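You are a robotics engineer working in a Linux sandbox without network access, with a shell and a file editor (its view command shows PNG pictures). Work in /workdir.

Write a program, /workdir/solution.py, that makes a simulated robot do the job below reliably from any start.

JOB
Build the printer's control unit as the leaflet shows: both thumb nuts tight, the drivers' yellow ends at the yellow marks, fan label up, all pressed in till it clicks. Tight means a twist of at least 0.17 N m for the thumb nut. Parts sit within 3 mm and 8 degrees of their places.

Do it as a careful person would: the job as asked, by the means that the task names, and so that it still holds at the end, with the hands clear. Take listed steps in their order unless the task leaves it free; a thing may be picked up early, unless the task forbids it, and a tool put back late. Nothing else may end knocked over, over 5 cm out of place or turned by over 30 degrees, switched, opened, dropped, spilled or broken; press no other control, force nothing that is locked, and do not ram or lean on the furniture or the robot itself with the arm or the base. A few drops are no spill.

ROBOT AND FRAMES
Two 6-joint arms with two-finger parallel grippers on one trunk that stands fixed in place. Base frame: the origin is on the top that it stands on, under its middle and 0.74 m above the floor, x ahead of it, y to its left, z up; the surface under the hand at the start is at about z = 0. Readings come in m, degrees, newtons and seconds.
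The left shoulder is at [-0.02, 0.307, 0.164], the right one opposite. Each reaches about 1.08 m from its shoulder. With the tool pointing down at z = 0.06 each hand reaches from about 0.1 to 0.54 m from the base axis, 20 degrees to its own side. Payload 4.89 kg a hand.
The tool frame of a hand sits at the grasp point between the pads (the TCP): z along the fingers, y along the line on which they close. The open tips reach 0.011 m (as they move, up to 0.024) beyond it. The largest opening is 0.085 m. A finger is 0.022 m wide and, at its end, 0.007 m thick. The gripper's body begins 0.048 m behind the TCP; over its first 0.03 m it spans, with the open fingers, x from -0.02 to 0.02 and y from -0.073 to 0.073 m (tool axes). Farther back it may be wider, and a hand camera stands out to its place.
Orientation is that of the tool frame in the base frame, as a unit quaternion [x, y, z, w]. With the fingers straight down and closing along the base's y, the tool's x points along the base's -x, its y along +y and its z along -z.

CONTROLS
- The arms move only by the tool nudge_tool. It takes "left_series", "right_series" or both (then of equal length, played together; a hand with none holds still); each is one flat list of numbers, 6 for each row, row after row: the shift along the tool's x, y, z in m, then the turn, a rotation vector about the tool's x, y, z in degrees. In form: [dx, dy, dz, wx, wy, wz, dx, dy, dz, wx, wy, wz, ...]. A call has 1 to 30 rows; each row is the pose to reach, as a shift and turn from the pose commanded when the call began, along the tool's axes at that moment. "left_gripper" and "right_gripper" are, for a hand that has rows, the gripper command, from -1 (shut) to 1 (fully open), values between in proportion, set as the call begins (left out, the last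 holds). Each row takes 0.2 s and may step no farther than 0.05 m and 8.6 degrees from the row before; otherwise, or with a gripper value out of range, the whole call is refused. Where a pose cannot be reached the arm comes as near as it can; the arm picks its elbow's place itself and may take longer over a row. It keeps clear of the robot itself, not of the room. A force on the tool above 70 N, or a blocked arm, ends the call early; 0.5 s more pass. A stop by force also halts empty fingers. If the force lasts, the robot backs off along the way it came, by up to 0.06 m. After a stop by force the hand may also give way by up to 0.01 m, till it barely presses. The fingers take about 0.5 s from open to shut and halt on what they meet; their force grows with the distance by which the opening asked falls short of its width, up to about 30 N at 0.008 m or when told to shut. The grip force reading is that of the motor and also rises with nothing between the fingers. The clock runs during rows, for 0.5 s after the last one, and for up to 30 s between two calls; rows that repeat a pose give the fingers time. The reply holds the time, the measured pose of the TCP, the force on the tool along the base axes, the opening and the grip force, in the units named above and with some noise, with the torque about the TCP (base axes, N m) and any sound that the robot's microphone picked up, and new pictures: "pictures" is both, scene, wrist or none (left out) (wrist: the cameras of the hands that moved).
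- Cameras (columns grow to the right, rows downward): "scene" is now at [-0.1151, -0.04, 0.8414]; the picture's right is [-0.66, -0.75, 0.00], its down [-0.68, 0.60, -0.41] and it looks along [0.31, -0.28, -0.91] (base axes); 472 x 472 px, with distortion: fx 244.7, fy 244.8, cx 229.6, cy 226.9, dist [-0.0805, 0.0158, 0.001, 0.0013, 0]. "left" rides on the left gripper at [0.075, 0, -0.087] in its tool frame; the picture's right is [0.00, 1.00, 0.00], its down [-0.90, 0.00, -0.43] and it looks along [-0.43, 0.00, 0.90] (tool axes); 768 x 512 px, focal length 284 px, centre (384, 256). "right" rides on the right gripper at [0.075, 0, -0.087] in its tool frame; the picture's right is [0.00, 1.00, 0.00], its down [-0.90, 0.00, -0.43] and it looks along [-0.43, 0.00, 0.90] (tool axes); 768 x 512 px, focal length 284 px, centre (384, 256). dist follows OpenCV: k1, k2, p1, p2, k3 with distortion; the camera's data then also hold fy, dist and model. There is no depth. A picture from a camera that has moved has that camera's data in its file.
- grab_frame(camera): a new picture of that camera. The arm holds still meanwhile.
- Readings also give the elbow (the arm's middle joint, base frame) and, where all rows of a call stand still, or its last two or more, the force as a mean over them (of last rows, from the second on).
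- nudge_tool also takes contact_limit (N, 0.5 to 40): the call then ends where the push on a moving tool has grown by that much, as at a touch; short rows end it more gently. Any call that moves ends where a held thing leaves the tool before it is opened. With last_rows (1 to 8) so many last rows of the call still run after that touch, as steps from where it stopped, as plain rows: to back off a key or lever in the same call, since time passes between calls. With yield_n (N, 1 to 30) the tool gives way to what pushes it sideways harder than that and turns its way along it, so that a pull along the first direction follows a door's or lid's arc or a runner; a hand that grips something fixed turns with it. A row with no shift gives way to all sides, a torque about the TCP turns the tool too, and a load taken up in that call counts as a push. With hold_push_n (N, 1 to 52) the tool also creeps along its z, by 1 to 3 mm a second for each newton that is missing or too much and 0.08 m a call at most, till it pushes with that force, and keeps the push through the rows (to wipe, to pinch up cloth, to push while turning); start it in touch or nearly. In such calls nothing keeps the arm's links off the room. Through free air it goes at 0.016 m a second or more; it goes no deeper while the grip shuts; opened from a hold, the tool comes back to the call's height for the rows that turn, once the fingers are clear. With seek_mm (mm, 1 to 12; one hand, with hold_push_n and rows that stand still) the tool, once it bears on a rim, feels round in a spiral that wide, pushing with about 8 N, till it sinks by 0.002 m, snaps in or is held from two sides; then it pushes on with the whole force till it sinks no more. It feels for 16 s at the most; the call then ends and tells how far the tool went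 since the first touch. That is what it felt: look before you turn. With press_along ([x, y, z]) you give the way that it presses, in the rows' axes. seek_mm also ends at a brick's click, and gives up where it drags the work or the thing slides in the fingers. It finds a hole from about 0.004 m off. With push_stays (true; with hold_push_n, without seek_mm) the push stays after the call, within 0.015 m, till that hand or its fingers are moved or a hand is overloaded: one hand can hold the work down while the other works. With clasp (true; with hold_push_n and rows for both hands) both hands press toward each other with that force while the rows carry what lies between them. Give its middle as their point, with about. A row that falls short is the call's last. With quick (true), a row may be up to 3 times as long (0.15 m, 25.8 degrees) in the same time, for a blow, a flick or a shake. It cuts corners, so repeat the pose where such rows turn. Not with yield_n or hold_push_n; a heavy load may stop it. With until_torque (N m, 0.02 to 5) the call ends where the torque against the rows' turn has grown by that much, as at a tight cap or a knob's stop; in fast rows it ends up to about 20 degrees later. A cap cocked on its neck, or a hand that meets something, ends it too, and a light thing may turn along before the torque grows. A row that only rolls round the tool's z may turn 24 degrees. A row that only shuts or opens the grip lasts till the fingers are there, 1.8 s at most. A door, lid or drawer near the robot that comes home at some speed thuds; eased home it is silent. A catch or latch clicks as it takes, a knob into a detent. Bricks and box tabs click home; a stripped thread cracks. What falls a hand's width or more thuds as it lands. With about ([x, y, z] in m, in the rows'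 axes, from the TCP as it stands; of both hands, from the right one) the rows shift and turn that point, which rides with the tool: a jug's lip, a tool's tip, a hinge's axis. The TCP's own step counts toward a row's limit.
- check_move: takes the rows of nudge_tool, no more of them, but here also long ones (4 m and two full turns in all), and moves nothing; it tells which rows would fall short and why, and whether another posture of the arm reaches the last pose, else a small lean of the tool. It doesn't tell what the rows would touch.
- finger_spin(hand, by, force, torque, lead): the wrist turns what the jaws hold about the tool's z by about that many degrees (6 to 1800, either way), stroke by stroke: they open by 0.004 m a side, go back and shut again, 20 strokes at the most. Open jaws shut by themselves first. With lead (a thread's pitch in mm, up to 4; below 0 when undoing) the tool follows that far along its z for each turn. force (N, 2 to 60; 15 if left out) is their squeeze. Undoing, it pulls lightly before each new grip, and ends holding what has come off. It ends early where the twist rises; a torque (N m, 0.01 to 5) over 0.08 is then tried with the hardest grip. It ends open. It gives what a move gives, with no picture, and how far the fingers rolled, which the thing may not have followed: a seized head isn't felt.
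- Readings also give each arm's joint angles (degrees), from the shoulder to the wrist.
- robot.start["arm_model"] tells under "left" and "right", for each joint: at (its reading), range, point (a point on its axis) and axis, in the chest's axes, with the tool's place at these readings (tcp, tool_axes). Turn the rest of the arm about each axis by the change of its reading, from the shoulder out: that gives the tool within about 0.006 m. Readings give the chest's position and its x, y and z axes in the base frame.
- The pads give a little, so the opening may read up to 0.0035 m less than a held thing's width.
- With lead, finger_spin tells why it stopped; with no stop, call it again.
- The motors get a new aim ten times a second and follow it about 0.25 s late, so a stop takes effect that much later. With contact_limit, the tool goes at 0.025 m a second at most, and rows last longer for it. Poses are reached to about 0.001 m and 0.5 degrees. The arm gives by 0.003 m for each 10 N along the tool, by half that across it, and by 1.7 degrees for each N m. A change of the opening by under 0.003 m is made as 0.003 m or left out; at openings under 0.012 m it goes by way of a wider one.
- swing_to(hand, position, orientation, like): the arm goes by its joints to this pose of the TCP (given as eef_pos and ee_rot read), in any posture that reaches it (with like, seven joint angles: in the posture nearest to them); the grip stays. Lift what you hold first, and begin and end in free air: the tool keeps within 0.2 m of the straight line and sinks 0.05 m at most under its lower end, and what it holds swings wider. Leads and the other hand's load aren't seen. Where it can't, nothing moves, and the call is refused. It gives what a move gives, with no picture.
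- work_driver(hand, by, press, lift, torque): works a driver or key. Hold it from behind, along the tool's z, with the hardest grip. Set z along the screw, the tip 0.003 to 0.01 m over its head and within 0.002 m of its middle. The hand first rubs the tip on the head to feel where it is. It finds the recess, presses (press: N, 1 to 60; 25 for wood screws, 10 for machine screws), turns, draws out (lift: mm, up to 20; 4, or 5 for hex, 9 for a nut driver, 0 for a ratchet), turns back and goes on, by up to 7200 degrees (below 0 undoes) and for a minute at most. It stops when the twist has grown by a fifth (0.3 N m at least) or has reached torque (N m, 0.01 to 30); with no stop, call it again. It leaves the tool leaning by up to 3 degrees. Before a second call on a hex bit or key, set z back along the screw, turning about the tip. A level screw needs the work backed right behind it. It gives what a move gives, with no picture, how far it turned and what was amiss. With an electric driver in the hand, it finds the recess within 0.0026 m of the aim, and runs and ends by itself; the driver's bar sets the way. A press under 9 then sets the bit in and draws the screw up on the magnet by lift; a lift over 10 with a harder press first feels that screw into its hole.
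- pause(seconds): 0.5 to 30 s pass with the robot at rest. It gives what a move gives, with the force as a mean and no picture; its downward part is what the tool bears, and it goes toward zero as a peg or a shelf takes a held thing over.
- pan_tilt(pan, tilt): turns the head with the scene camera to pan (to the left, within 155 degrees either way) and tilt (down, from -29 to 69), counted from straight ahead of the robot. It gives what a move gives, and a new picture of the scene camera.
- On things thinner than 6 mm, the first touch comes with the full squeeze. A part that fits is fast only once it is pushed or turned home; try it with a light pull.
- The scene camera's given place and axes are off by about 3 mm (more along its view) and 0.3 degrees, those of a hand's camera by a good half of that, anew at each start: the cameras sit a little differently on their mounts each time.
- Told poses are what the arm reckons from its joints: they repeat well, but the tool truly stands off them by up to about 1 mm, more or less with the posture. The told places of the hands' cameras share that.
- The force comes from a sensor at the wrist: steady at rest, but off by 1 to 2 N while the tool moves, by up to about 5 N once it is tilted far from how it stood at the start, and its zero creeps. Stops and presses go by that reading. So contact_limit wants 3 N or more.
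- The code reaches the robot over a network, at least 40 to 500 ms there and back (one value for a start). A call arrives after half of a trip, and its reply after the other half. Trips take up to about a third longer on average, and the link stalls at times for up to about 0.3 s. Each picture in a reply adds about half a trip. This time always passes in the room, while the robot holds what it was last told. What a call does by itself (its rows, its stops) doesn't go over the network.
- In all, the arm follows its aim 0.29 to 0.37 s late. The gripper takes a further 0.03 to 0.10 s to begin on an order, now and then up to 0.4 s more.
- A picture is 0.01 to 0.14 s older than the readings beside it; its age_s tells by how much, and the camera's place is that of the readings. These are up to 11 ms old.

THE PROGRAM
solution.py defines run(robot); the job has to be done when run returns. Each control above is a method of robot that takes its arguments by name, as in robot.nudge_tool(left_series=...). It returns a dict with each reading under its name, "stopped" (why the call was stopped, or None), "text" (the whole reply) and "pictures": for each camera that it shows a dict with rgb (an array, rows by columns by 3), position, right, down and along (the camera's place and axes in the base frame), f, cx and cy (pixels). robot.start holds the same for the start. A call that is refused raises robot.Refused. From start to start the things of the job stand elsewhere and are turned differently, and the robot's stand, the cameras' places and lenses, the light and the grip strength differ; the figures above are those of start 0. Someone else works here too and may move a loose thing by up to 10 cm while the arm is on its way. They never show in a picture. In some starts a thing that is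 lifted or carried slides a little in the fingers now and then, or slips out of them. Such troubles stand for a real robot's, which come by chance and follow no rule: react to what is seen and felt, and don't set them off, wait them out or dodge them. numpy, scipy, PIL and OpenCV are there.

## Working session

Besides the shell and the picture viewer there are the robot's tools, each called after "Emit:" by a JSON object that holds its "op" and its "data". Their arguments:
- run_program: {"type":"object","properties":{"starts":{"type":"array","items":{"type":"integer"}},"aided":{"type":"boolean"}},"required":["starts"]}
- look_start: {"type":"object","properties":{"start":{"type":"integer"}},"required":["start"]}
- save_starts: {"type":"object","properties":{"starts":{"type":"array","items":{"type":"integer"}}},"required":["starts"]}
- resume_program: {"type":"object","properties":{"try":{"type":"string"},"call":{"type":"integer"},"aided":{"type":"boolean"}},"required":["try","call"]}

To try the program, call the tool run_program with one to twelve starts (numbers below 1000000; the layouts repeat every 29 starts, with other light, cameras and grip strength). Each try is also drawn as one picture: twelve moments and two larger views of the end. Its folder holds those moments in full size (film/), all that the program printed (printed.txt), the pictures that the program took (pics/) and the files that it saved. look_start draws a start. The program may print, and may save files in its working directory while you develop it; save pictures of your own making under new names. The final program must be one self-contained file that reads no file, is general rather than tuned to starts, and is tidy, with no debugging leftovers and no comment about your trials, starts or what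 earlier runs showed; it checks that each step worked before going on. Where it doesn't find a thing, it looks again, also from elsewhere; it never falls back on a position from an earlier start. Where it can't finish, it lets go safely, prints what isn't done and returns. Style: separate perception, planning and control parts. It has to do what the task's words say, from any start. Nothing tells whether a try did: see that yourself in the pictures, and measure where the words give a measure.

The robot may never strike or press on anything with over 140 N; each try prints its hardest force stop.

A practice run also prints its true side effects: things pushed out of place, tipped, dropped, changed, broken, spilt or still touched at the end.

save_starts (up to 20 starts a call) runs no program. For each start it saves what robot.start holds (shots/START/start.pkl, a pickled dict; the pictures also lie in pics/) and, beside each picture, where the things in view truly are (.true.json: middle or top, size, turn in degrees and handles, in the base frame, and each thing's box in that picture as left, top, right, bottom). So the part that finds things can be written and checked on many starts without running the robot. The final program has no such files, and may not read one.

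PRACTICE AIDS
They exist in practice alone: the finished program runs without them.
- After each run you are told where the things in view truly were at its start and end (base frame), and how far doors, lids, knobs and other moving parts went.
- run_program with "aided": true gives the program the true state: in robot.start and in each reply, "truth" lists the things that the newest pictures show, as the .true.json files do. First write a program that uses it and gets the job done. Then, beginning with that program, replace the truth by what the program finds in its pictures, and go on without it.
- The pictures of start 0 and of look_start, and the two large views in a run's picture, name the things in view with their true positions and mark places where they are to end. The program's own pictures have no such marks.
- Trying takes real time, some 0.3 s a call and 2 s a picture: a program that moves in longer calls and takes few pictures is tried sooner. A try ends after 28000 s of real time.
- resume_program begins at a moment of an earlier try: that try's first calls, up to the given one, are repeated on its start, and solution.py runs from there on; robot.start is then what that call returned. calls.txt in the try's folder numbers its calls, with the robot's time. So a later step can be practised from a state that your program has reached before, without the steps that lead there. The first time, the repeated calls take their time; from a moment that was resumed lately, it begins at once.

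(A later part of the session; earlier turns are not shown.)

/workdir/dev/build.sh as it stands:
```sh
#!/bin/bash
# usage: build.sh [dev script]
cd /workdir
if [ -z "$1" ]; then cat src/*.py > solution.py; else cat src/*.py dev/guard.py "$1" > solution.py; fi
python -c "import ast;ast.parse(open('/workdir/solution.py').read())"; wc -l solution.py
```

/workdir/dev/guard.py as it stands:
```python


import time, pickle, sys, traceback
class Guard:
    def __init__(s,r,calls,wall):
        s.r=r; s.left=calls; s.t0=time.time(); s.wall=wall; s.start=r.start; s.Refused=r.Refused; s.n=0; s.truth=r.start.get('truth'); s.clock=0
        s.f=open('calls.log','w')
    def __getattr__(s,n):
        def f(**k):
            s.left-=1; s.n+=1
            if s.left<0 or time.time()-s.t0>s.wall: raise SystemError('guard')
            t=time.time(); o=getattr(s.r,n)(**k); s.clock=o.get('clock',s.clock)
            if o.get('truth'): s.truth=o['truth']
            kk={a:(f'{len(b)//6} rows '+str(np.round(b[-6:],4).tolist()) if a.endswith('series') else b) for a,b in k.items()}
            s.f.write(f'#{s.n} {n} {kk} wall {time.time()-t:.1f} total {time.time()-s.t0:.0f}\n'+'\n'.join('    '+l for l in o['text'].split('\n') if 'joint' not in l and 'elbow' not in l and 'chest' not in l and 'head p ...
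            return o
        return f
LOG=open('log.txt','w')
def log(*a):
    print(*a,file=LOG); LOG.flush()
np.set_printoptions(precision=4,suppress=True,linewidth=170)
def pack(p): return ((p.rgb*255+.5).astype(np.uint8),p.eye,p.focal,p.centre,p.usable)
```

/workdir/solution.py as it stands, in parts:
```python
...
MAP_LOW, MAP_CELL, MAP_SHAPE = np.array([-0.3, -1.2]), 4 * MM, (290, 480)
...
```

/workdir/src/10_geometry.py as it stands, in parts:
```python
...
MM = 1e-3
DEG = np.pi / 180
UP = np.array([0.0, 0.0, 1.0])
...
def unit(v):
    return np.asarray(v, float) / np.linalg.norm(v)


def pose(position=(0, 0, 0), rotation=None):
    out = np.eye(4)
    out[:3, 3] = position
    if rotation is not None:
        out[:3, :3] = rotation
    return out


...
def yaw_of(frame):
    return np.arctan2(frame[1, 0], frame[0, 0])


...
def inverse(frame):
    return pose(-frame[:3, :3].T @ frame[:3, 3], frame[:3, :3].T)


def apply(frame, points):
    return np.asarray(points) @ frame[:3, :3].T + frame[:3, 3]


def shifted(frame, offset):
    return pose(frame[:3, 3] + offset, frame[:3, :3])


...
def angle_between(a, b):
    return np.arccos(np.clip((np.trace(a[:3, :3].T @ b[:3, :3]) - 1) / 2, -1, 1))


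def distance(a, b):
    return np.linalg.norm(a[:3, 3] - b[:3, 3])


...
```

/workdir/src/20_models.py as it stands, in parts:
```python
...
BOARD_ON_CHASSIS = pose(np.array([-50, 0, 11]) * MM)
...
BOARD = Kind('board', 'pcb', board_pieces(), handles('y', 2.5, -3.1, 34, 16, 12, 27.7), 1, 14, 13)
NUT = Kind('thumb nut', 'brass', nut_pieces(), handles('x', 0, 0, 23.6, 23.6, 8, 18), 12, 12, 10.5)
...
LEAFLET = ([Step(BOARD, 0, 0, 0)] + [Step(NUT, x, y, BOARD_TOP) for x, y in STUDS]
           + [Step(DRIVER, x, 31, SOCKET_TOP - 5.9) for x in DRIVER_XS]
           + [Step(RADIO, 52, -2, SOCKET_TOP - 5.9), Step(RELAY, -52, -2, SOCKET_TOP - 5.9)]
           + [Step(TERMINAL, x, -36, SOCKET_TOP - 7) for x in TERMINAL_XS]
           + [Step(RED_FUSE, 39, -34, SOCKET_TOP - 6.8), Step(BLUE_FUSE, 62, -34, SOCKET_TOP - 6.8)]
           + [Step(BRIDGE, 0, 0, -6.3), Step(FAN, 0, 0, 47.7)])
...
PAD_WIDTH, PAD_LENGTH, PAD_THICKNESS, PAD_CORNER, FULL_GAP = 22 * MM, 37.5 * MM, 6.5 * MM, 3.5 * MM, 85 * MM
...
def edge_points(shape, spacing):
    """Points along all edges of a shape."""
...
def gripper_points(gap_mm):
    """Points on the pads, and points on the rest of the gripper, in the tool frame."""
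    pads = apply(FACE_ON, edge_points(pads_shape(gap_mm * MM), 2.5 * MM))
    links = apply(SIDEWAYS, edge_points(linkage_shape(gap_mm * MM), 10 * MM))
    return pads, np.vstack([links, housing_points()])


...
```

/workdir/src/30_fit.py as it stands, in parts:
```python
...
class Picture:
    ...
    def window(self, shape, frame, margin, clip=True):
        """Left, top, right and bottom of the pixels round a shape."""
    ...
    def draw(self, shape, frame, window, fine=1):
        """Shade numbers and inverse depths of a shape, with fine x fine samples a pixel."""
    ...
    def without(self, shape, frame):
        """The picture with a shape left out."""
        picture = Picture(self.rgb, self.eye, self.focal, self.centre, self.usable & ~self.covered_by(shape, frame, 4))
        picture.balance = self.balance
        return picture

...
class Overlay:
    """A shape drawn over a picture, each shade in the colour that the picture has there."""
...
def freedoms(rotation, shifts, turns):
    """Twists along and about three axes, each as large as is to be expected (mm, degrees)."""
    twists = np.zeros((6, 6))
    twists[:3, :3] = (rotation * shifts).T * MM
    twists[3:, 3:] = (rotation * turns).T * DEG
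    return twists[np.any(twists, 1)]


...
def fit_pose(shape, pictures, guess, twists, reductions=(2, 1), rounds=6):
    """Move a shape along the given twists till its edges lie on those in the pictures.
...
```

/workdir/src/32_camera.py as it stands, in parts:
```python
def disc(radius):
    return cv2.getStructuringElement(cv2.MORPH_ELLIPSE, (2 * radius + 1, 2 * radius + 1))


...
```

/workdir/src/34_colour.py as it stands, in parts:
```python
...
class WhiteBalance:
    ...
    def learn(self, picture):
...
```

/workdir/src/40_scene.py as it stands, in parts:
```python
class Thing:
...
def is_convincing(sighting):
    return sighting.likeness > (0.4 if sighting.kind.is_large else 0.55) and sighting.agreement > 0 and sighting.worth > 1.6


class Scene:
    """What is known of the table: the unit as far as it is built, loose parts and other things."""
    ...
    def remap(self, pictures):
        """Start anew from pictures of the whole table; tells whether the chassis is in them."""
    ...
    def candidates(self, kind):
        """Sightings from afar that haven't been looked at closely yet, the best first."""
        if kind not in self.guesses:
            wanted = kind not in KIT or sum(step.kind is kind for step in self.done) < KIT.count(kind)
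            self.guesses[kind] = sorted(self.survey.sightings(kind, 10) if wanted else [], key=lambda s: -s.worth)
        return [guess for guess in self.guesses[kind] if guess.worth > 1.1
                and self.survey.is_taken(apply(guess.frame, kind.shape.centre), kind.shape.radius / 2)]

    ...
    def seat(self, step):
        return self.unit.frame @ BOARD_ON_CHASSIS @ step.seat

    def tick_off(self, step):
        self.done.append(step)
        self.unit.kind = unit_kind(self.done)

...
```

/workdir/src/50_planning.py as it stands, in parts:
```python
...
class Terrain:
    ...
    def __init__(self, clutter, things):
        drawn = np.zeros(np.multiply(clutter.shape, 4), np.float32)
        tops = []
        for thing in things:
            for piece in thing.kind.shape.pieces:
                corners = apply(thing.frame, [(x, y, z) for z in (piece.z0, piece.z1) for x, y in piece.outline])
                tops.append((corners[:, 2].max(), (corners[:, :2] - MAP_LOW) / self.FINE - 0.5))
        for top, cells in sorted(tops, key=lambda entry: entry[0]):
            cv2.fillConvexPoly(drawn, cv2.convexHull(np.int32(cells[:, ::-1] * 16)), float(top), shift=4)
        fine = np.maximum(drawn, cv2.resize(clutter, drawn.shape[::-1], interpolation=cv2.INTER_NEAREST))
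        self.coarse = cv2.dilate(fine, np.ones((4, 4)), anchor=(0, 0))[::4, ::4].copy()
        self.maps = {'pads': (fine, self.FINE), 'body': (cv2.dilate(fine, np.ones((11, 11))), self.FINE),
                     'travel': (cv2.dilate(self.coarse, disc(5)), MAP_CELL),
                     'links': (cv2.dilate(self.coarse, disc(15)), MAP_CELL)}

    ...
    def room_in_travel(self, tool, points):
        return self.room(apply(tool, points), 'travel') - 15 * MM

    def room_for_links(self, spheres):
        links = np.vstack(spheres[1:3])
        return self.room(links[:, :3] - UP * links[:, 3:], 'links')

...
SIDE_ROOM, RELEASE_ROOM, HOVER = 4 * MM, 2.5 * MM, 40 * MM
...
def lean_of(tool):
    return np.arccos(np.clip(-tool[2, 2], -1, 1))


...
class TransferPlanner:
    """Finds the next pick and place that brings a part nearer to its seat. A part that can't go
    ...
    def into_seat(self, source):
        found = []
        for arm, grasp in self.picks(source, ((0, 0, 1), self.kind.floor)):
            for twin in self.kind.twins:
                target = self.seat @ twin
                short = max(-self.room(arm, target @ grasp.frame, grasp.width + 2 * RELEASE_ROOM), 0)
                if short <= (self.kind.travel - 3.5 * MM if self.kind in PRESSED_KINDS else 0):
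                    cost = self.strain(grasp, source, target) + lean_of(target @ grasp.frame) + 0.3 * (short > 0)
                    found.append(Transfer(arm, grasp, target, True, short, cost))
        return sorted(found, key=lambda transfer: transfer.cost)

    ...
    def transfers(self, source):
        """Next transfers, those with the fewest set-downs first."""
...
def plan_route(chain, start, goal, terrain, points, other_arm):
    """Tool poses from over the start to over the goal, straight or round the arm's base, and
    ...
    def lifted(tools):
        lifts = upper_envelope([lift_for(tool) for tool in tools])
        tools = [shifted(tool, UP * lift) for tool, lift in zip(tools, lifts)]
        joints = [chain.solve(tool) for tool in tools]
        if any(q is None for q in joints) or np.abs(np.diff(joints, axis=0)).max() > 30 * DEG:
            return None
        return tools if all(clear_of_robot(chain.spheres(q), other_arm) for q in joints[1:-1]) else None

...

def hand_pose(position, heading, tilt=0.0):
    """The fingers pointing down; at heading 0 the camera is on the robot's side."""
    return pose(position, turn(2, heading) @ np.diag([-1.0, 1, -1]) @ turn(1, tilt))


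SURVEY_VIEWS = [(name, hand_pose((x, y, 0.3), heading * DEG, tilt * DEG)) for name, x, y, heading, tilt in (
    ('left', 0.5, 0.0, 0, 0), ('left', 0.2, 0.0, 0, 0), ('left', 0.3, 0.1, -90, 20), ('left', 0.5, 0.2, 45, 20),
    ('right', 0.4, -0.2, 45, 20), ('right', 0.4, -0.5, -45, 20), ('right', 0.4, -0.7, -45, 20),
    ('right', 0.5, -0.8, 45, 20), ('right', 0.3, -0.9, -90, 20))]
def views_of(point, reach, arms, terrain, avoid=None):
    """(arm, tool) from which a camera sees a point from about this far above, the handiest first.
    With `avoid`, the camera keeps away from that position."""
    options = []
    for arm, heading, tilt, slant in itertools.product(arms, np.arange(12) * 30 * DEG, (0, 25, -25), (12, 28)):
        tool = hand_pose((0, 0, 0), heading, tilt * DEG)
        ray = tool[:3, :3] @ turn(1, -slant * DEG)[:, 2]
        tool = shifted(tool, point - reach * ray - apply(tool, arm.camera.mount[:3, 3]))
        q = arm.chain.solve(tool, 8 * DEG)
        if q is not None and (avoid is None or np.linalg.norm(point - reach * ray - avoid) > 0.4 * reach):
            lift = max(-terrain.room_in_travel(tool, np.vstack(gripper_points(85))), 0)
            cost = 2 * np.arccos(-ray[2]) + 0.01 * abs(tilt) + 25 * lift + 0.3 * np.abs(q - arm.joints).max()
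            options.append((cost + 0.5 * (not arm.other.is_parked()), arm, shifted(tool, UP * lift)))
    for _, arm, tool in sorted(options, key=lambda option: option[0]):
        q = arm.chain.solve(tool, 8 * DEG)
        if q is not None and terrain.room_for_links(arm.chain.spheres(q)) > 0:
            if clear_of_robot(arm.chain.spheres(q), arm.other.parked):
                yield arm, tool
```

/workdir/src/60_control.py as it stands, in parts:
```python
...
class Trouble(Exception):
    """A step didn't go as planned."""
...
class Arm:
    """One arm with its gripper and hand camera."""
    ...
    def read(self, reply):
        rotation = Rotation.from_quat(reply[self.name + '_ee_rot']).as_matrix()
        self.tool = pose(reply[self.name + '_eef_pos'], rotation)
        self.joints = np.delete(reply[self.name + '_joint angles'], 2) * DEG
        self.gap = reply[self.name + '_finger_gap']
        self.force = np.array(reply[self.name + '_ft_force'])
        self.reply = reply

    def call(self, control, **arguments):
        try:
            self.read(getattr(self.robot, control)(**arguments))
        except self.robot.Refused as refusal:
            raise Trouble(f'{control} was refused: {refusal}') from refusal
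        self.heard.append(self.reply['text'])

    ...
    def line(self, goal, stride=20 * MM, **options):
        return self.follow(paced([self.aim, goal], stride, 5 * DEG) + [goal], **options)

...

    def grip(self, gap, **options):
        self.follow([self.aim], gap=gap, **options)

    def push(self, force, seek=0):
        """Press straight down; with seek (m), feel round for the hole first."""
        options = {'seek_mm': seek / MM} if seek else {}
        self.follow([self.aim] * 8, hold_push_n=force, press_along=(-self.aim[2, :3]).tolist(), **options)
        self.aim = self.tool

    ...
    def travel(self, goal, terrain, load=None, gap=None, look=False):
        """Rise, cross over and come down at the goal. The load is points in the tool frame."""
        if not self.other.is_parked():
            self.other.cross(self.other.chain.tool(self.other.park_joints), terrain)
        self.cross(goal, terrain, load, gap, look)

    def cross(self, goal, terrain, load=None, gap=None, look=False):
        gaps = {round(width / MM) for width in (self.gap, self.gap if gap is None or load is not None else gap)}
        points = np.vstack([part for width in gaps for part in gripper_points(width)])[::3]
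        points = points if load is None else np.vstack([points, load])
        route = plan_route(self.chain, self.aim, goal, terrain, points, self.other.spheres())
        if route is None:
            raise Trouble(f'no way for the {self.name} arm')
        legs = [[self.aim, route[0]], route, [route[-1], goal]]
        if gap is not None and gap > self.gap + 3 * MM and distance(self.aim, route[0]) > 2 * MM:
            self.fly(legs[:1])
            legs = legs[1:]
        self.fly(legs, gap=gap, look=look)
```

```bash
cd /workdir && python - <<'E'
p='/workdir/src/50_planning.py'; s=open(p).read()
s=s.replace("'travel': (cv2.dilate(self.coarse, disc(5)), MAP_CELL),","'travel': (np.maximum(cv2.dilate(self.coarse, disc(5)), 40 * MM), MAP_CELL),")
s=s.replace('''    def room_for_links''','''    def lifted(self, tool, points):
        """The pose, raised if these points of the tool are too low for travel."""
        return shifted(tool, UP * max(-self.room_in_travel(tool, points), 0))

    def room_for_links''')
s=s.replace("""                if short <= (self.kind.travel""","""                if self.kind is NUT and lean_of(target @ grasp.frame) > 2 * DEG:
                    continue
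                if short <= (self.kind.travel""")
s=s.replace('''def hand_pose(''','''def hand_points(gap, load=None):
    points = np.vstack(gripper_points(round(gap / MM)))[::3]
    return points if load is None else np.vstack([points, load])


def hand_pose(''')
s=s.replace("np.vstack(gripper_points(85))","hand_points(FULL_GAP)")
open(p,'w').write(s)
p='/workdir/src/60_control.py'; s=open(p).read()
a=s.index("        gaps = {round"); b=s.index("        route = plan_route")
s=s[:a]+"        points = hand_points(self.gap, load if gap is None else hand_points(gap))\n"+s[b:]
open(p,'w').write(s)
E
cat > src/70_skills.py <<'E'


# =============================================================================
# Control: looking, picking, placing and fastening
# =============================================================================

def nearest_twin(kind, frame, other):
    return min((frame @ twin for twin in kind.twins), key=lambda twin: angle_between(twin, other))


class Hold:
    """A part in a hand; `frame` is its pose in the tool frame."""

    def __init__(self, arm, kind, frame, width):
        self.arm, self.kind, self.frame, self.width = arm, kind, frame, width

    def points(self):
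        return apply(self.frame, edge_points(self.kind.shape, 12 * MM))

    def tool_for(self, place):
        return place @ inverse(self.frame)

    def place(self):
        return self.arm.tool @ self.frame

    def check(self):
        if not -4.5 * MM < self.arm.gap - self.width < 3 * MM or self.arm.gap < 1 * MM:
            raise Trouble(f'the {self.kind.name} is not in the fingers as it should be')

    def look(self):
        """Measure how the part sits in the fingers; returns the picture without it."""
        self.check()
        picture = self.arm.picture()
        frame, likeness = fit_in_hand(self.kind, picture, self.arm.tool, self.frame)
        if likeness > 0.45:
            self.frame = frame
        return picture.without(self.kind.shape, self.place())

    def carry(self, place, terrain):
        """Bring the part over a place and take a picture there."""
        over = terrain.lifted(self.tool_for(place), hand_points(self.arm.gap, self.points()))
        self.arm.travel(over, terrain, load=self.points(), look=True)


class Cell:
    """Both arms at the table, with what is known of it."""
    SURVEY_OFFSETS = np.array([(0, 0, 0), (-35, 45, 0), (-15, -45, -20), (-55, 0, 20)]) * MM

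    def __init__(self, robot):
        self.arms = left, right = Arm(robot, 'left'), Arm(robot, 'right')
        left.other, right.other = right, left
        self.scene, self.surveys = Scene(), 0

    def survey(self):
        """Look the whole table over, each time from other places."""
        offset = self.SURVEY_OFFSETS[self.surveys % len(self.SURVEY_OFFSETS)]
        self.surveys += 1
        terrain, pictures = self.scene.terrain(), []
        for name, tool in SURVEY_VIEWS:
            arm = next(arm for arm in self.arms if arm.name == name)
            view = terrain.lifted(shifted(tool, offset), hand_points(FULL_GAP))
            if arm.can_travel(view, terrain):
                arm.travel(view, terrain, gap=FULL_GAP, look=True)
                pictures.append(arm.picture())
        if not self.scene.remap(pictures):
            raise Trouble('the chassis is not in sight')

    def look_at(self, point, reach, avoid=None):
        terrain = self.scene.terrain()
        for arm, tool in itertools.islice(views_of(point, reach, self.arms, terrain, avoid), 12):
            if arm.can_travel(tool, terrain):
                arm.travel(tool, terrain, gap=FULL_GAP, look=True)
                return arm.picture()
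        raise Trouble('no camera gets a view')

    def examine(self, kind, guess):
        """Look closely at what may be a part, from a second side if in doubt; its pose or None."""
        centre, colourings = apply(guess, kind.shape.centre), []
        for _ in range(2):
            avoid = colourings[0].picture.eye[:3, 3] if colourings else None
            colourings.append(self.scene.learn(self.look_at(centre, 0.14 + 0.55 * kind.shape.radius, avoid)))
            sighting = search(kind, colourings, centre * (1, 1, 0), 12 * MM)
            if is_convincing(sighting) or sighting.worth < 1:
                break
        return sighting.frame if is_convincing(sighting) else None

    def look_at_unit(self):
        """Fit the unit in a picture that shows the whole board."""
        picture = self.look_at(apply(self.scene.unit.frame @ BOARD_ON_CHASSIS, (0, 0, 0)), 0.2)
        if not self.scene.refit_unit(picture):
            raise Trouble('the chassis is not where it was')
        return picture

    def pick(self, thing, arm, grasp):
        """Take a part after a last look; None if it lies otherwise than was planned for."""
        kind, terrain, wide = thing.kind, self.scene.terrain(), min(grasp.width + 45 * MM, FULL_GAP)
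        view = terrain.lifted(thing.frame @ grasp.frame @ pose((0, 0, -40 * MM)), hand_points(wide))
        arm.travel(view, terrain, gap=wide, look=True)
        sighting = search(kind, [self.scene.learn(arm.picture())], thing.centre * (1, 1, 0), 8 * MM)
        if not is_convincing(sighting):
            raise Trouble(f'the {kind.name} is not where it was')
        planned, thing.frame = thing.frame, nearest_twin(kind, sighting.frame, thing.frame)
        if kind is NUT and thing.frame[2, 2] > 0.99:
            thing.frame[:3, :3] = planned[:3, :3]
        if distance(planned, thing.frame) > 5 * MM or angle_between(planned, thing.frame) > 8 * DEG:
            return None
        tool, gap = thing.frame @ grasp.frame, grasp.width + 2 * SIDE_ROOM
        arm.travel(terrain.lifted(tool, hand_points(wide)), terrain, gap=gap)
        arm.reach(tool)
        arm.grip(0)
        hold = Hold(arm, kind, inverse(arm.tool) @ thing.frame, grasp.width)
        hold.check()
        self.scene.loose.remove(thing)
        arm.rise(25 * MM)
        hold.check()
        return hold

    def set_down(self, hold, place):
        arm = hold.arm
        hold.carry(place, self.scene.terrain())
        self.scene.learn(hold.look())
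        arm.reach(hold.tool_for(shifted(place, UP * 1.5 * MM)))
        arm.line(hold.tool_for(shifted(place, -UP * 1.5 * MM)), stride=0.5 * MM, contact_limit=3)
        arm.grip(hold.width + 2 * SIDE_ROOM)
        arm.rise(25 * MM)
        self.scene.loose.append(Thing(hold.kind, place))

    def line_up(self, hold, step, twin):
        """Bring a part to just over its seat by what the hand camera sees of both."""
        scene = self.scene
        hold.carry(scene.seat(step) @ twin, scene.terrain())
        for height in (8 * MM, 2 * MM):
            if not scene.refit_unit(hold.look()):
                raise Trouble('the chassis is not where it was')
            goal = hold.tool_for(shifted(scene.seat(step) @ twin, UP * (step.kind.travel + height)))
            hold.arm.reach(goal, look=height > 5 * MM)

    def height_over_seat(self, hold, step):
        return hold.place()[2, 3] - self.scene.seat(step)[2, 3]
E
python - <<'E'
p='/workdir/src/60_control.py'; s=open(p).read()
s=s.replace('''    def grip(self, gap''','''    def reach(self, goal, look=False):
        """Go over a nearby goal and then gently down to it."""
        drop = self.aim[2, 3] - goal[2, 3]
        self.line(shifted(goal, UP * drop)) if distance(shifted(goal, UP * drop), self.aim) > 3 * MM else None
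        if not self.line(goal, stride=8 * MM, contact_limit=8, look=look):
            raise Trouble(f'the {self.name} hand met something ({self.reply["stopped"]})')

    def rise(self, height):
        self.line(shifted(self.aim, UP * height), stride=10 * MM)

    def grip(self, gap''')
s=s.replace('''    def cross(self''','''    def can_travel(self, goal, terrain):
        return plan_route(self.chain, self.aim, goal, terrain, hand_points(FULL_GAP), self.other.parked) is not None

    def cross(self''')
open(p,'w').write(s)
E
cat > dev/dbg.py <<'E'
# development wrappers: tiles of fits and a log of what was decided
TILES=[]
def _u8(x): return (np.clip(x,0,1)*255).astype(np.uint8)
def tile(p,shape,frame,size=200,text='',margin=1.4):
    l,t,r,b=p.window(shape,frame,2,clip=False); h=min(int(max(r-l,b-t)*margin/2)+2,384); cu,cv=np.clip(((l+r)//2,(t+b)//2),0,(768,512))
    w=(cu-h,cv-h,cu+h,cv+h); f=max(1,int(np.ceil(size/(2*h))))
    M=np.array([[f,0,-w[0]*f+(f-1)/2],[0,f,-w[1]*f+(f-1)/2]],float)
    im=cv2.warpAffine(_u8(p.rgb**0.7),M,(2*h*f,2*h*f),flags=cv2.INTER_CUBIC)
    sh,_=p.draw(shape,frame,w,f); e=(sh!=np.roll(sh,1,0))|(sh!=np.roll(sh,1,1))
    im[e]=(im[e]*0.5+np.array([255,0,255])*0.5).astype(np.uint8)
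    im=cv2.resize(im,(size,size),interpolation=cv2.INTER_AREA)
    cv2.putText(im,text,(2,11),0,0.38,(255,255,0),1); return im
def keep(name,im):
    TILES.append(1); cv2.imwrite(f'T{G.n:04d}_{len(TILES):03d}_{name}.jpg',im[...,::-1],[cv2.IMWRITE_JPEG_QUALITY,93])
def rel(a,b):
    d=inverse(a)@b; return f'{np.round(d[:3,3]*1e3,1)} {np.round(Rotation.from_matrix(d[:3,:3]).as_rotvec(degrees=True),1)}'
def note(*a): log(f'[{G.n} {G.clock:.0f}s]',*a)
_search=search
def search(kind,colourings,place,reach,count=4):
    s=_search(kind,colourings,place,reach,count)
    if count!=2:
        t=f'{kind.name[:6]} L{s.likeness:.2f} A{s.agreement:.2f} B{s.bareness:.2f}'
        note('search',t,np.round(apply(s.frame,kind.shape.centre),4),np.round(s.frame[2,:3],2),round(yaw_of(s.frame)/DEG))
        keep('see',tile(colourings[-1].picture,kind.shape,s.frame,200,f'{G.n} '+t))
    return s
_fih=fit_in_hand
def fit_in_hand(kind,picture,tool,guess,*a):
    f,l=_fih(kind,picture,tool,guess,*a); note('inhand',kind.name,round(l,2),rel(np.eye(4),pose(f[:3,3]-guess[:3,3],f[:3,:3]@guess[:3,:3].T)))
    keep('hand',tile(picture,kind.shape,tool@f,200,f'{G.n} {l:.2f}')); return f,l
_ru=Scene.refit_unit
def refit_unit(self,picture):
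    before=self.unit.frame; t=time.time(); ok=_ru(self,picture)
    l=Overlay(picture,self.unit.kind.marks,self.unit.frame).likeness()
    note('unit',ok,round(l,2),rel(before@BOARD_ON_CHASSIS,self.unit.frame@BOARD_ON_CHASSIS),'z',round(self.unit.frame[2,3]*1e3,1),f'{time.time()-t:.1f}s')
    keep('unit',tile(picture,self.unit.kind.marks,self.unit.frame,600,f'{G.n} {l:.2f}',1.0)); return ok
Scene.refit_unit=refit_unit
def guard(robot,calls,wall):
    global G
    G=Guard(robot,calls,wall); return G
def truths(name): return [(t['centre'],t.get('turn'),{k:v for k,v in t.items() if k not in('name','centre','size','box','turn','handles')}) for t in G.truth if name in t['name']]
E
sed -i 's#dev/guard.py "\$1"#dev/guard.py dev/dbg.py "$1"#' dev/build.sh
cat > dev/x6.py <<'E'
def fetch(cell,step):
    sc=cell.scene; kind=step.kind
    for attempt in range(5):
        things=[t for t in sc.loose if t.kind is kind]
        if things: thing=things[-1]
        else:
            for g in sc.candidates(kind)[:4]:
                sc.guesses[kind]=[x for x in sc.guesses[kind] if x is not g]
                f=cell.examine(kind,g.frame)
                if f is not None: thing=Thing(kind,f); sc.add(thing); break
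            else: raise Trouble('not found')
        t=time.time(); tr=next(TransferPlanner(cell.arms,sc.terrain(thing),kind,sc.seat(step)).transfers(thing.frame),None)
        if tr is None: raise Trouble('no plan')
        note('plan',kind.name,tr.arm.name,tr.final,'short',round(tr.short*1e3,1),'lean',round(lean_of(thing.frame@tr.grasp.frame)/DEG),round(lean_of(tr.target@tr.grasp.frame)/DEG),'w',round(tr.grasp.width*1e3,1),'area',round(tr.grasp.area*1e6),f'{time.time()-t:.1f}s')
        hold=cell.pick(thing,tr.arm,tr.grasp)
        if hold is None: continue
        note('gap',hold.arm.gap,'force',hold.arm.force)
        if tr.final: return hold,tr,inverse(sc.seat(step))@tr.target
        cell.set_down(hold,tr.target)
    raise Trouble('too many')
def run(robot):
    robot=guard(robot,200,900)
    cell=Cell(robot); sc=cell.scene
    try:
        cell.survey(); cell.look_at_unit()
        for step in LEAFLET[:5]:
            hold,tr,twin=fetch(cell,step); arm=hold.arm
            twin=nearest_twin(step.kind,np.eye(4),twin)
            cell.line_up(hold,step,twin)
            def st(tag): note(tag,rel(sc.seat(step)@twin,hold.place()),'F',arm.force,arm.reply['stopped'],arm.gap)
            st('lined')
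            arm.line(hold.tool_for(shifted(sc.seat(step)@twin,UP*(tr.short-0.001))),stride=2*MM,contact_limit=6); st('down')
            if step.kind is NUT:
                arm.call('finger_spin',hand=arm.name,by=720,lead=1.0,torque=0.25); st('spin'); note(arm.reply['text'][:300]); arm.aim=arm.tool
                arm.call('finger_spin',hand=arm.name,by=1800,lead=1.0,torque=0.25); st('spin'); note(arm.reply['text'][:300]); arm.aim=arm.tool
            else:
                arm.push(8 if step.kind is BOARD else 20); st('push'); note(arm.reply['text'][:300])
            arm.grip(hold.width+2*RELEASE_ROOM); arm.rise(0.03)
            sc.tick_off(step)
            pic=cell.look_at_unit()
            f,l=fit_pose(step.kind.shape,[pic],sc.seat(step),freedoms(np.eye(3),(0.1,0.1,4),(0.1,0.1,0.1)),(2,1)); note('seated',round(l,2),rel(sc.seat(step),f))
            note(truths({'board':'board','thumb nut':'nut','driver':'driver'}[step.kind.name]))
    except Trouble as e:
        note('TROUBLE',e); log(traceback.format_exc())
E
dev/build.sh dev/x6.py
```

```text
1824 solution.py
```

Emit:
{"op": "run_program", "data": {"starts": [1,3], "aided": true}}

```text
start 1: the program ran to its end; ended at 0 s after 0 calls; force stops 0; side effects: none; picture: runs/010_start1/film.png
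truly, at the start (base frame, m): controller chassis middle [0.269, -0.082, 0.02], turned 83.0 degrees; control board middle [0.181, 0.228, 0.014], turned -46.0 degrees; stepper driver middle [0.259, -0.309, 0.007], turned 11.0 degrees; terminal block middle [0.347, -0.331, 0.007], turned -153.0 degrees; terminal block middle [0.147, -0.134, 0.007], turned -85.0 degrees; terminal block middle [0.144, -0.235, 0.007], turned 144.0 degrees; blade fuse middle [0.317, 0.224, 0.003], turned -33.0 degrees; blade fuse middle [0.436, -0.116, 0.003], turned 83.0 degrees; relay middle [0.323, 0.306, 0.008], turned -148.0 degrees; radio module middle [0.436, 0.198, 0.009], turned 42.0 degrees; thumb nut middle [0.445, -0.057, 0.009], turned 121.0 degrees; thumb nut middle [0.42, 0.011, 0.009], turned 34.0 degrees; fan bridge middle [0.512, -0.331, 0.026], turned 85.0 degrees; board fan middle [0.441, -0.208, 0.008], turned 55.0 degrees; control unit leaflet middle [0.595, -0.048, 0.133], turned -90.0 degrees; fuse stand middle [0.353, 0.131, 0.006], turned -90.0 degrees
truly, at the end (base frame, m): controller chassis middle [0.269, -0.082, 0.02], turned 83.0 degrees; control board middle [0.181, 0.228, 0.014], turned -46.0 degrees; stepper driver middle [0.259, -0.309, 0.007], turned 11.0 degrees; terminal block middle [0.347, -0.331, 0.007], turned -153.0 degrees; terminal block middle [0.147, -0.134, 0.007], turned -85.0 degrees; terminal block middle [0.144, -0.235, 0.007], turned 144.0 degrees; blade fuse middle [0.317, 0.224, 0.003], turned -33.0 degrees; blade fuse middle [0.436, -0.116, 0.003], turned 83.0 degrees; relay middle [0.323, 0.306, 0.008], turned -148.0 degrees; radio module middle [0.436, 0.198, 0.009], turned 42.0 degrees; thumb nut middle [0.445, -0.057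, 0.009], turned 121.0 degrees; thumb nut middle [0.42, 0.011, 0.009], turned 34.0 degrees; fan bridge middle [0.512, -0.331, 0.026], turned 85.0 degrees; board fan middle [0.441, -0.208, 0.008], turned 55.0 degrees; control unit leaflet middle [0.595, -0.048, 0.133], turned -90.0 degrees; fuse stand middle [0.353, 0.131, 0.006], turned -90.0 degrees

start 3: the program ran to its end; ended at 104 s after 28 calls; force stops 0; side effects: none; picture: runs/010_start3/film.png
truly, at the start (base frame, m): controller chassis middle [0.327, -0.132, 0.02], turned -92.0 degrees; control board middle [0.22, 0.215, 0.014], turned 132.0 degrees; stepper driver middle [0.343, -0.348, 0.007], turned -94.0 degrees; stepper driver middle [0.371, -0.386, 0.012], turned -113.0 degrees; terminal block middle [0.342, -0.471, 0.007], turned 67.0 degrees; terminal block middle [0.433, -0.461, 0.007], turned 39.0 degrees; blade fuse middle [0.455, -0.245, 0.003], turned 110.0 degrees; relay middle [0.274, 0.086, 0.008], turned -128.0 degrees; radio module middle [0.16, -0.068, 0.009], turned 68.0 degrees; thumb nut middle [0.501, -0.106, 0.009], turned 21.0 degrees; thumb nut middle [0.507, 0.1, 0.009], turned 140.0 degrees; fan bridge middle [0.527, -0.407, 0.026], turned 163.0 degrees; board fan middle [0.464, -0.175, 0.008], turned -81.0 degrees; control unit leaflet middle [0.647, -0.1, 0.133], turned -91.0 degrees; fuse stand middle [0.403, 0.081, 0.006], turned -90.0 degrees
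truly, at the end (base frame, m): controller chassis middle [0.327, -0.132, 0.02], turned -92.0 degrees; control board middle [0.329, -0.083, 0.028], turned -92.0 degrees; stepper driver middle [0.234, -0.341, 0.007], turned -5.0 degrees; terminal block middle [0.291, -0.342, 0.007], turned 92.0 degrees; terminal block middle [0.342, -0.471, 0.007], turned 67.0 degrees; terminal block middle [0.433, -0.461, 0.007], turned 39.0 degrees; blade fuse middle [0.352, 0.144, 0.003], turned -37.0 degrees; blade fuse middle [0.455, -0.245, 0.003], turned 110.0 degrees; relay middle [0.274, 0.086, 0.008], turned -128.0 degrees; radio module middle [0.16, -0.068, 0.009], turned 68.0 degrees; thumb nut middle [0.501, -0.106, 0.009], turned 21.0 degrees; thumb nut middle [0.507, 0.1, 0.009], turned 140.0 degrees; fan bridge middle [0.527, -0.407, 0.026], turned 163.0 degrees; board fan middle [0.464, -0.175, 0.008], turned -81.0 degrees; fuse stand middle [0.403, 0.081, 0.006], turned -90.0 degrees; control unit leaflet middle [0.647, -0.1, 0.133], turned -91.0 degrees
```

```bash
cd /workdir; ls; ls runs | tail -5; for k in 1 3; do echo "== $k"; ls runs/010_start$k | head -50; cat runs/010_start$k/log.txt | cut -c1-250 | head -80; echo; cat runs/010_start$k/printed.txt | tail -20 | cut -c1-250; done; wc -l src/*.py dev/guard.py dev/dbg.py dev/x6.py
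```

```text
dev
pics
runs
shots
solution.py
src
start0
v
009_start7
009_start8
009_start9
010_start1
010_start3
== 1
calls.log
film
film.png
log.txt
pics
printed.txt
solution.py
[0 0s] TROUBLE no way for the right arm
Traceback (most recent call last):
  File "solution.py", line 1805, in run
    cell.survey(); cell.look_at_unit()
    ~~~~~~~~~~~^^
  File "solution.py", line 1642, in survey
    arm.travel(view, terrain, gap=FULL_GAP, look=True)
    ~~~~~~~~~~^^^^^^^^^^^^^^^^^^^^^^^^^^^^^^^^^^^^^^^^
  File "solution.py", line 1564, in travel
    self.other.cross(self.other.chain.tool(self.other.park_joints), terrain)
    ~~~~~~~~~~~~~~~~^^^^^^^^^^^^^^^^^^^^^^^^^^^^^^^^^^^^^^^^^^^^^^^^^^^^^^^^
  File "solution.py", line 1574, in cross
    raise Trouble(f'no way for the {self.name} arm')
<run_path>.Trouble: no way for the right arm


== 3
T0012_001_unit.jpg
T0014_002_see.jpg
T0020_003_hand.jpg
T0020_004_unit.jpg
T0021_005_hand.jpg
T0021_006_unit.jpg
T0027_007_unit.jpg
T0028_008_see.jpg
calls.log
calls.txt
film
film.png
log.txt
pics
printed.txt
solution.py
[12 48s] unit True 0.75 [0.  0.1 0.3] [-0.  -0.  -0.1] z 1.7 0.5s
[12 48s] plan board left True short 0.0 lean 0 0 w 16.0 area 323 0.7s
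[14 58s] search board L0.73 A0.66 B0.99 [0.2181 0.2165 0.0126] [ 0.01 -0.    1.  ] 132
[18 71s] gap 0.0161 force [ 0.   0.7 -0.8]
[20 77s] inhand board 0.77 [-0.3 -0.6  6.3] [ 0.1 -1.6 -0.2]
[20 77s] unit True 0.9 [ 1.4 -0.8  2. ] [-0.  -0.  -0.2] z 3.7 0.5s
[21 81s] inhand board 0.77 [-0.1  0.3 -0. ] [-0.  -0.2  0.1]
[21 81s] unit True 0.85 [-0.1 -0.1 -1.6] [-0.   0.   0.1] z 2.1 0.6s
[22 85s] lined [-0.6 -0.1 16. ] [-0.3  0.3  0.1] F [-0.6  0.  -0.5] None 0.0161
[23 88s] down [0.1 0.2 0.7] [ 0.1 -0.2  0.1] F [-0.5  0.1  0.6] stopped in row 10 (left hand): the force on the tool changed by as much as was asked; the commanded pose now lies on the row's line, as far along as the tool got 0.0161
[24 90s] push [0.6 0.8 0.7] [-0.  -0.4  0.1] F [-0.4  0.8  5.5] None 0.0161
[24 90s] clock: 90.5
left_eef_pos: [0.3257, -0.087, 0.0576]
left_ee_rot: [0.716, 0.698, 0.009, -0.009]
left_ft_force: [-0.4, 0.8, 5.5]
left_mean force: [-1.06, 0.87, 6.37]
left_torque: [0.2, 0.12, 0.05]
left_finger_gap: 0.0161
left_grasp_force: 42.2
left_joint angles: [49.3, 22.7, 0.0, 107.7, 129.4, 91.1, -4
[27 96s] unit True 0.73 [ 1.1  0.7 -0.2] [-0.2 -0.   0.1] z 1.9 0.7s
[27 96s] seated 0.77 [-0.   0.   0.1] [-0. -0. -0.]
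[27 96s] [([0.329, -0.083, 0.028], None, {'yaw': -92.0, 'tilt': 0, 'foot_top_z': [0.014, 0.042]}), ([0.464, -0.175, 0.008], None, {'yaw': -81.0, 'tilt': 0, 'foot_top_z': [0.0, 0.015]})]
[28 104s] search thumb  L0.87 A0.64 B1.00 [0.505  0.0999 0.0091] [0. 0. 1.] -28
[28 104s] TROUBLE no plan
Traceback (most recent call last):
  File "solution.py", line 1807, in run
    hold,tr,twin=fetch(cell,step); arm=hold.arm
                 ~~~~~^^^^^^^^^^^
  File "solution.py", line 1793, in fetch
    if tr is None: raise Trouble('no plan')
                   ^^^^^^^^^^^^^^^^^^^^^^^^
<run_path>.Trouble: no plan


  137 src/10_geometry.py
  354 src/20_models.py
  233 src/30_fit.py
   25 src/32_camera.py
  165 src/34_colour.py
  120 src/38_survey.py
   80 src/40_scene.py
  326 src/50_planning.py
  139 src/60_control.py
  139 src/70_skills.py
   22 dev/guard.py
   40 dev/dbg.py
   44 dev/x6.py
 1824 total
```

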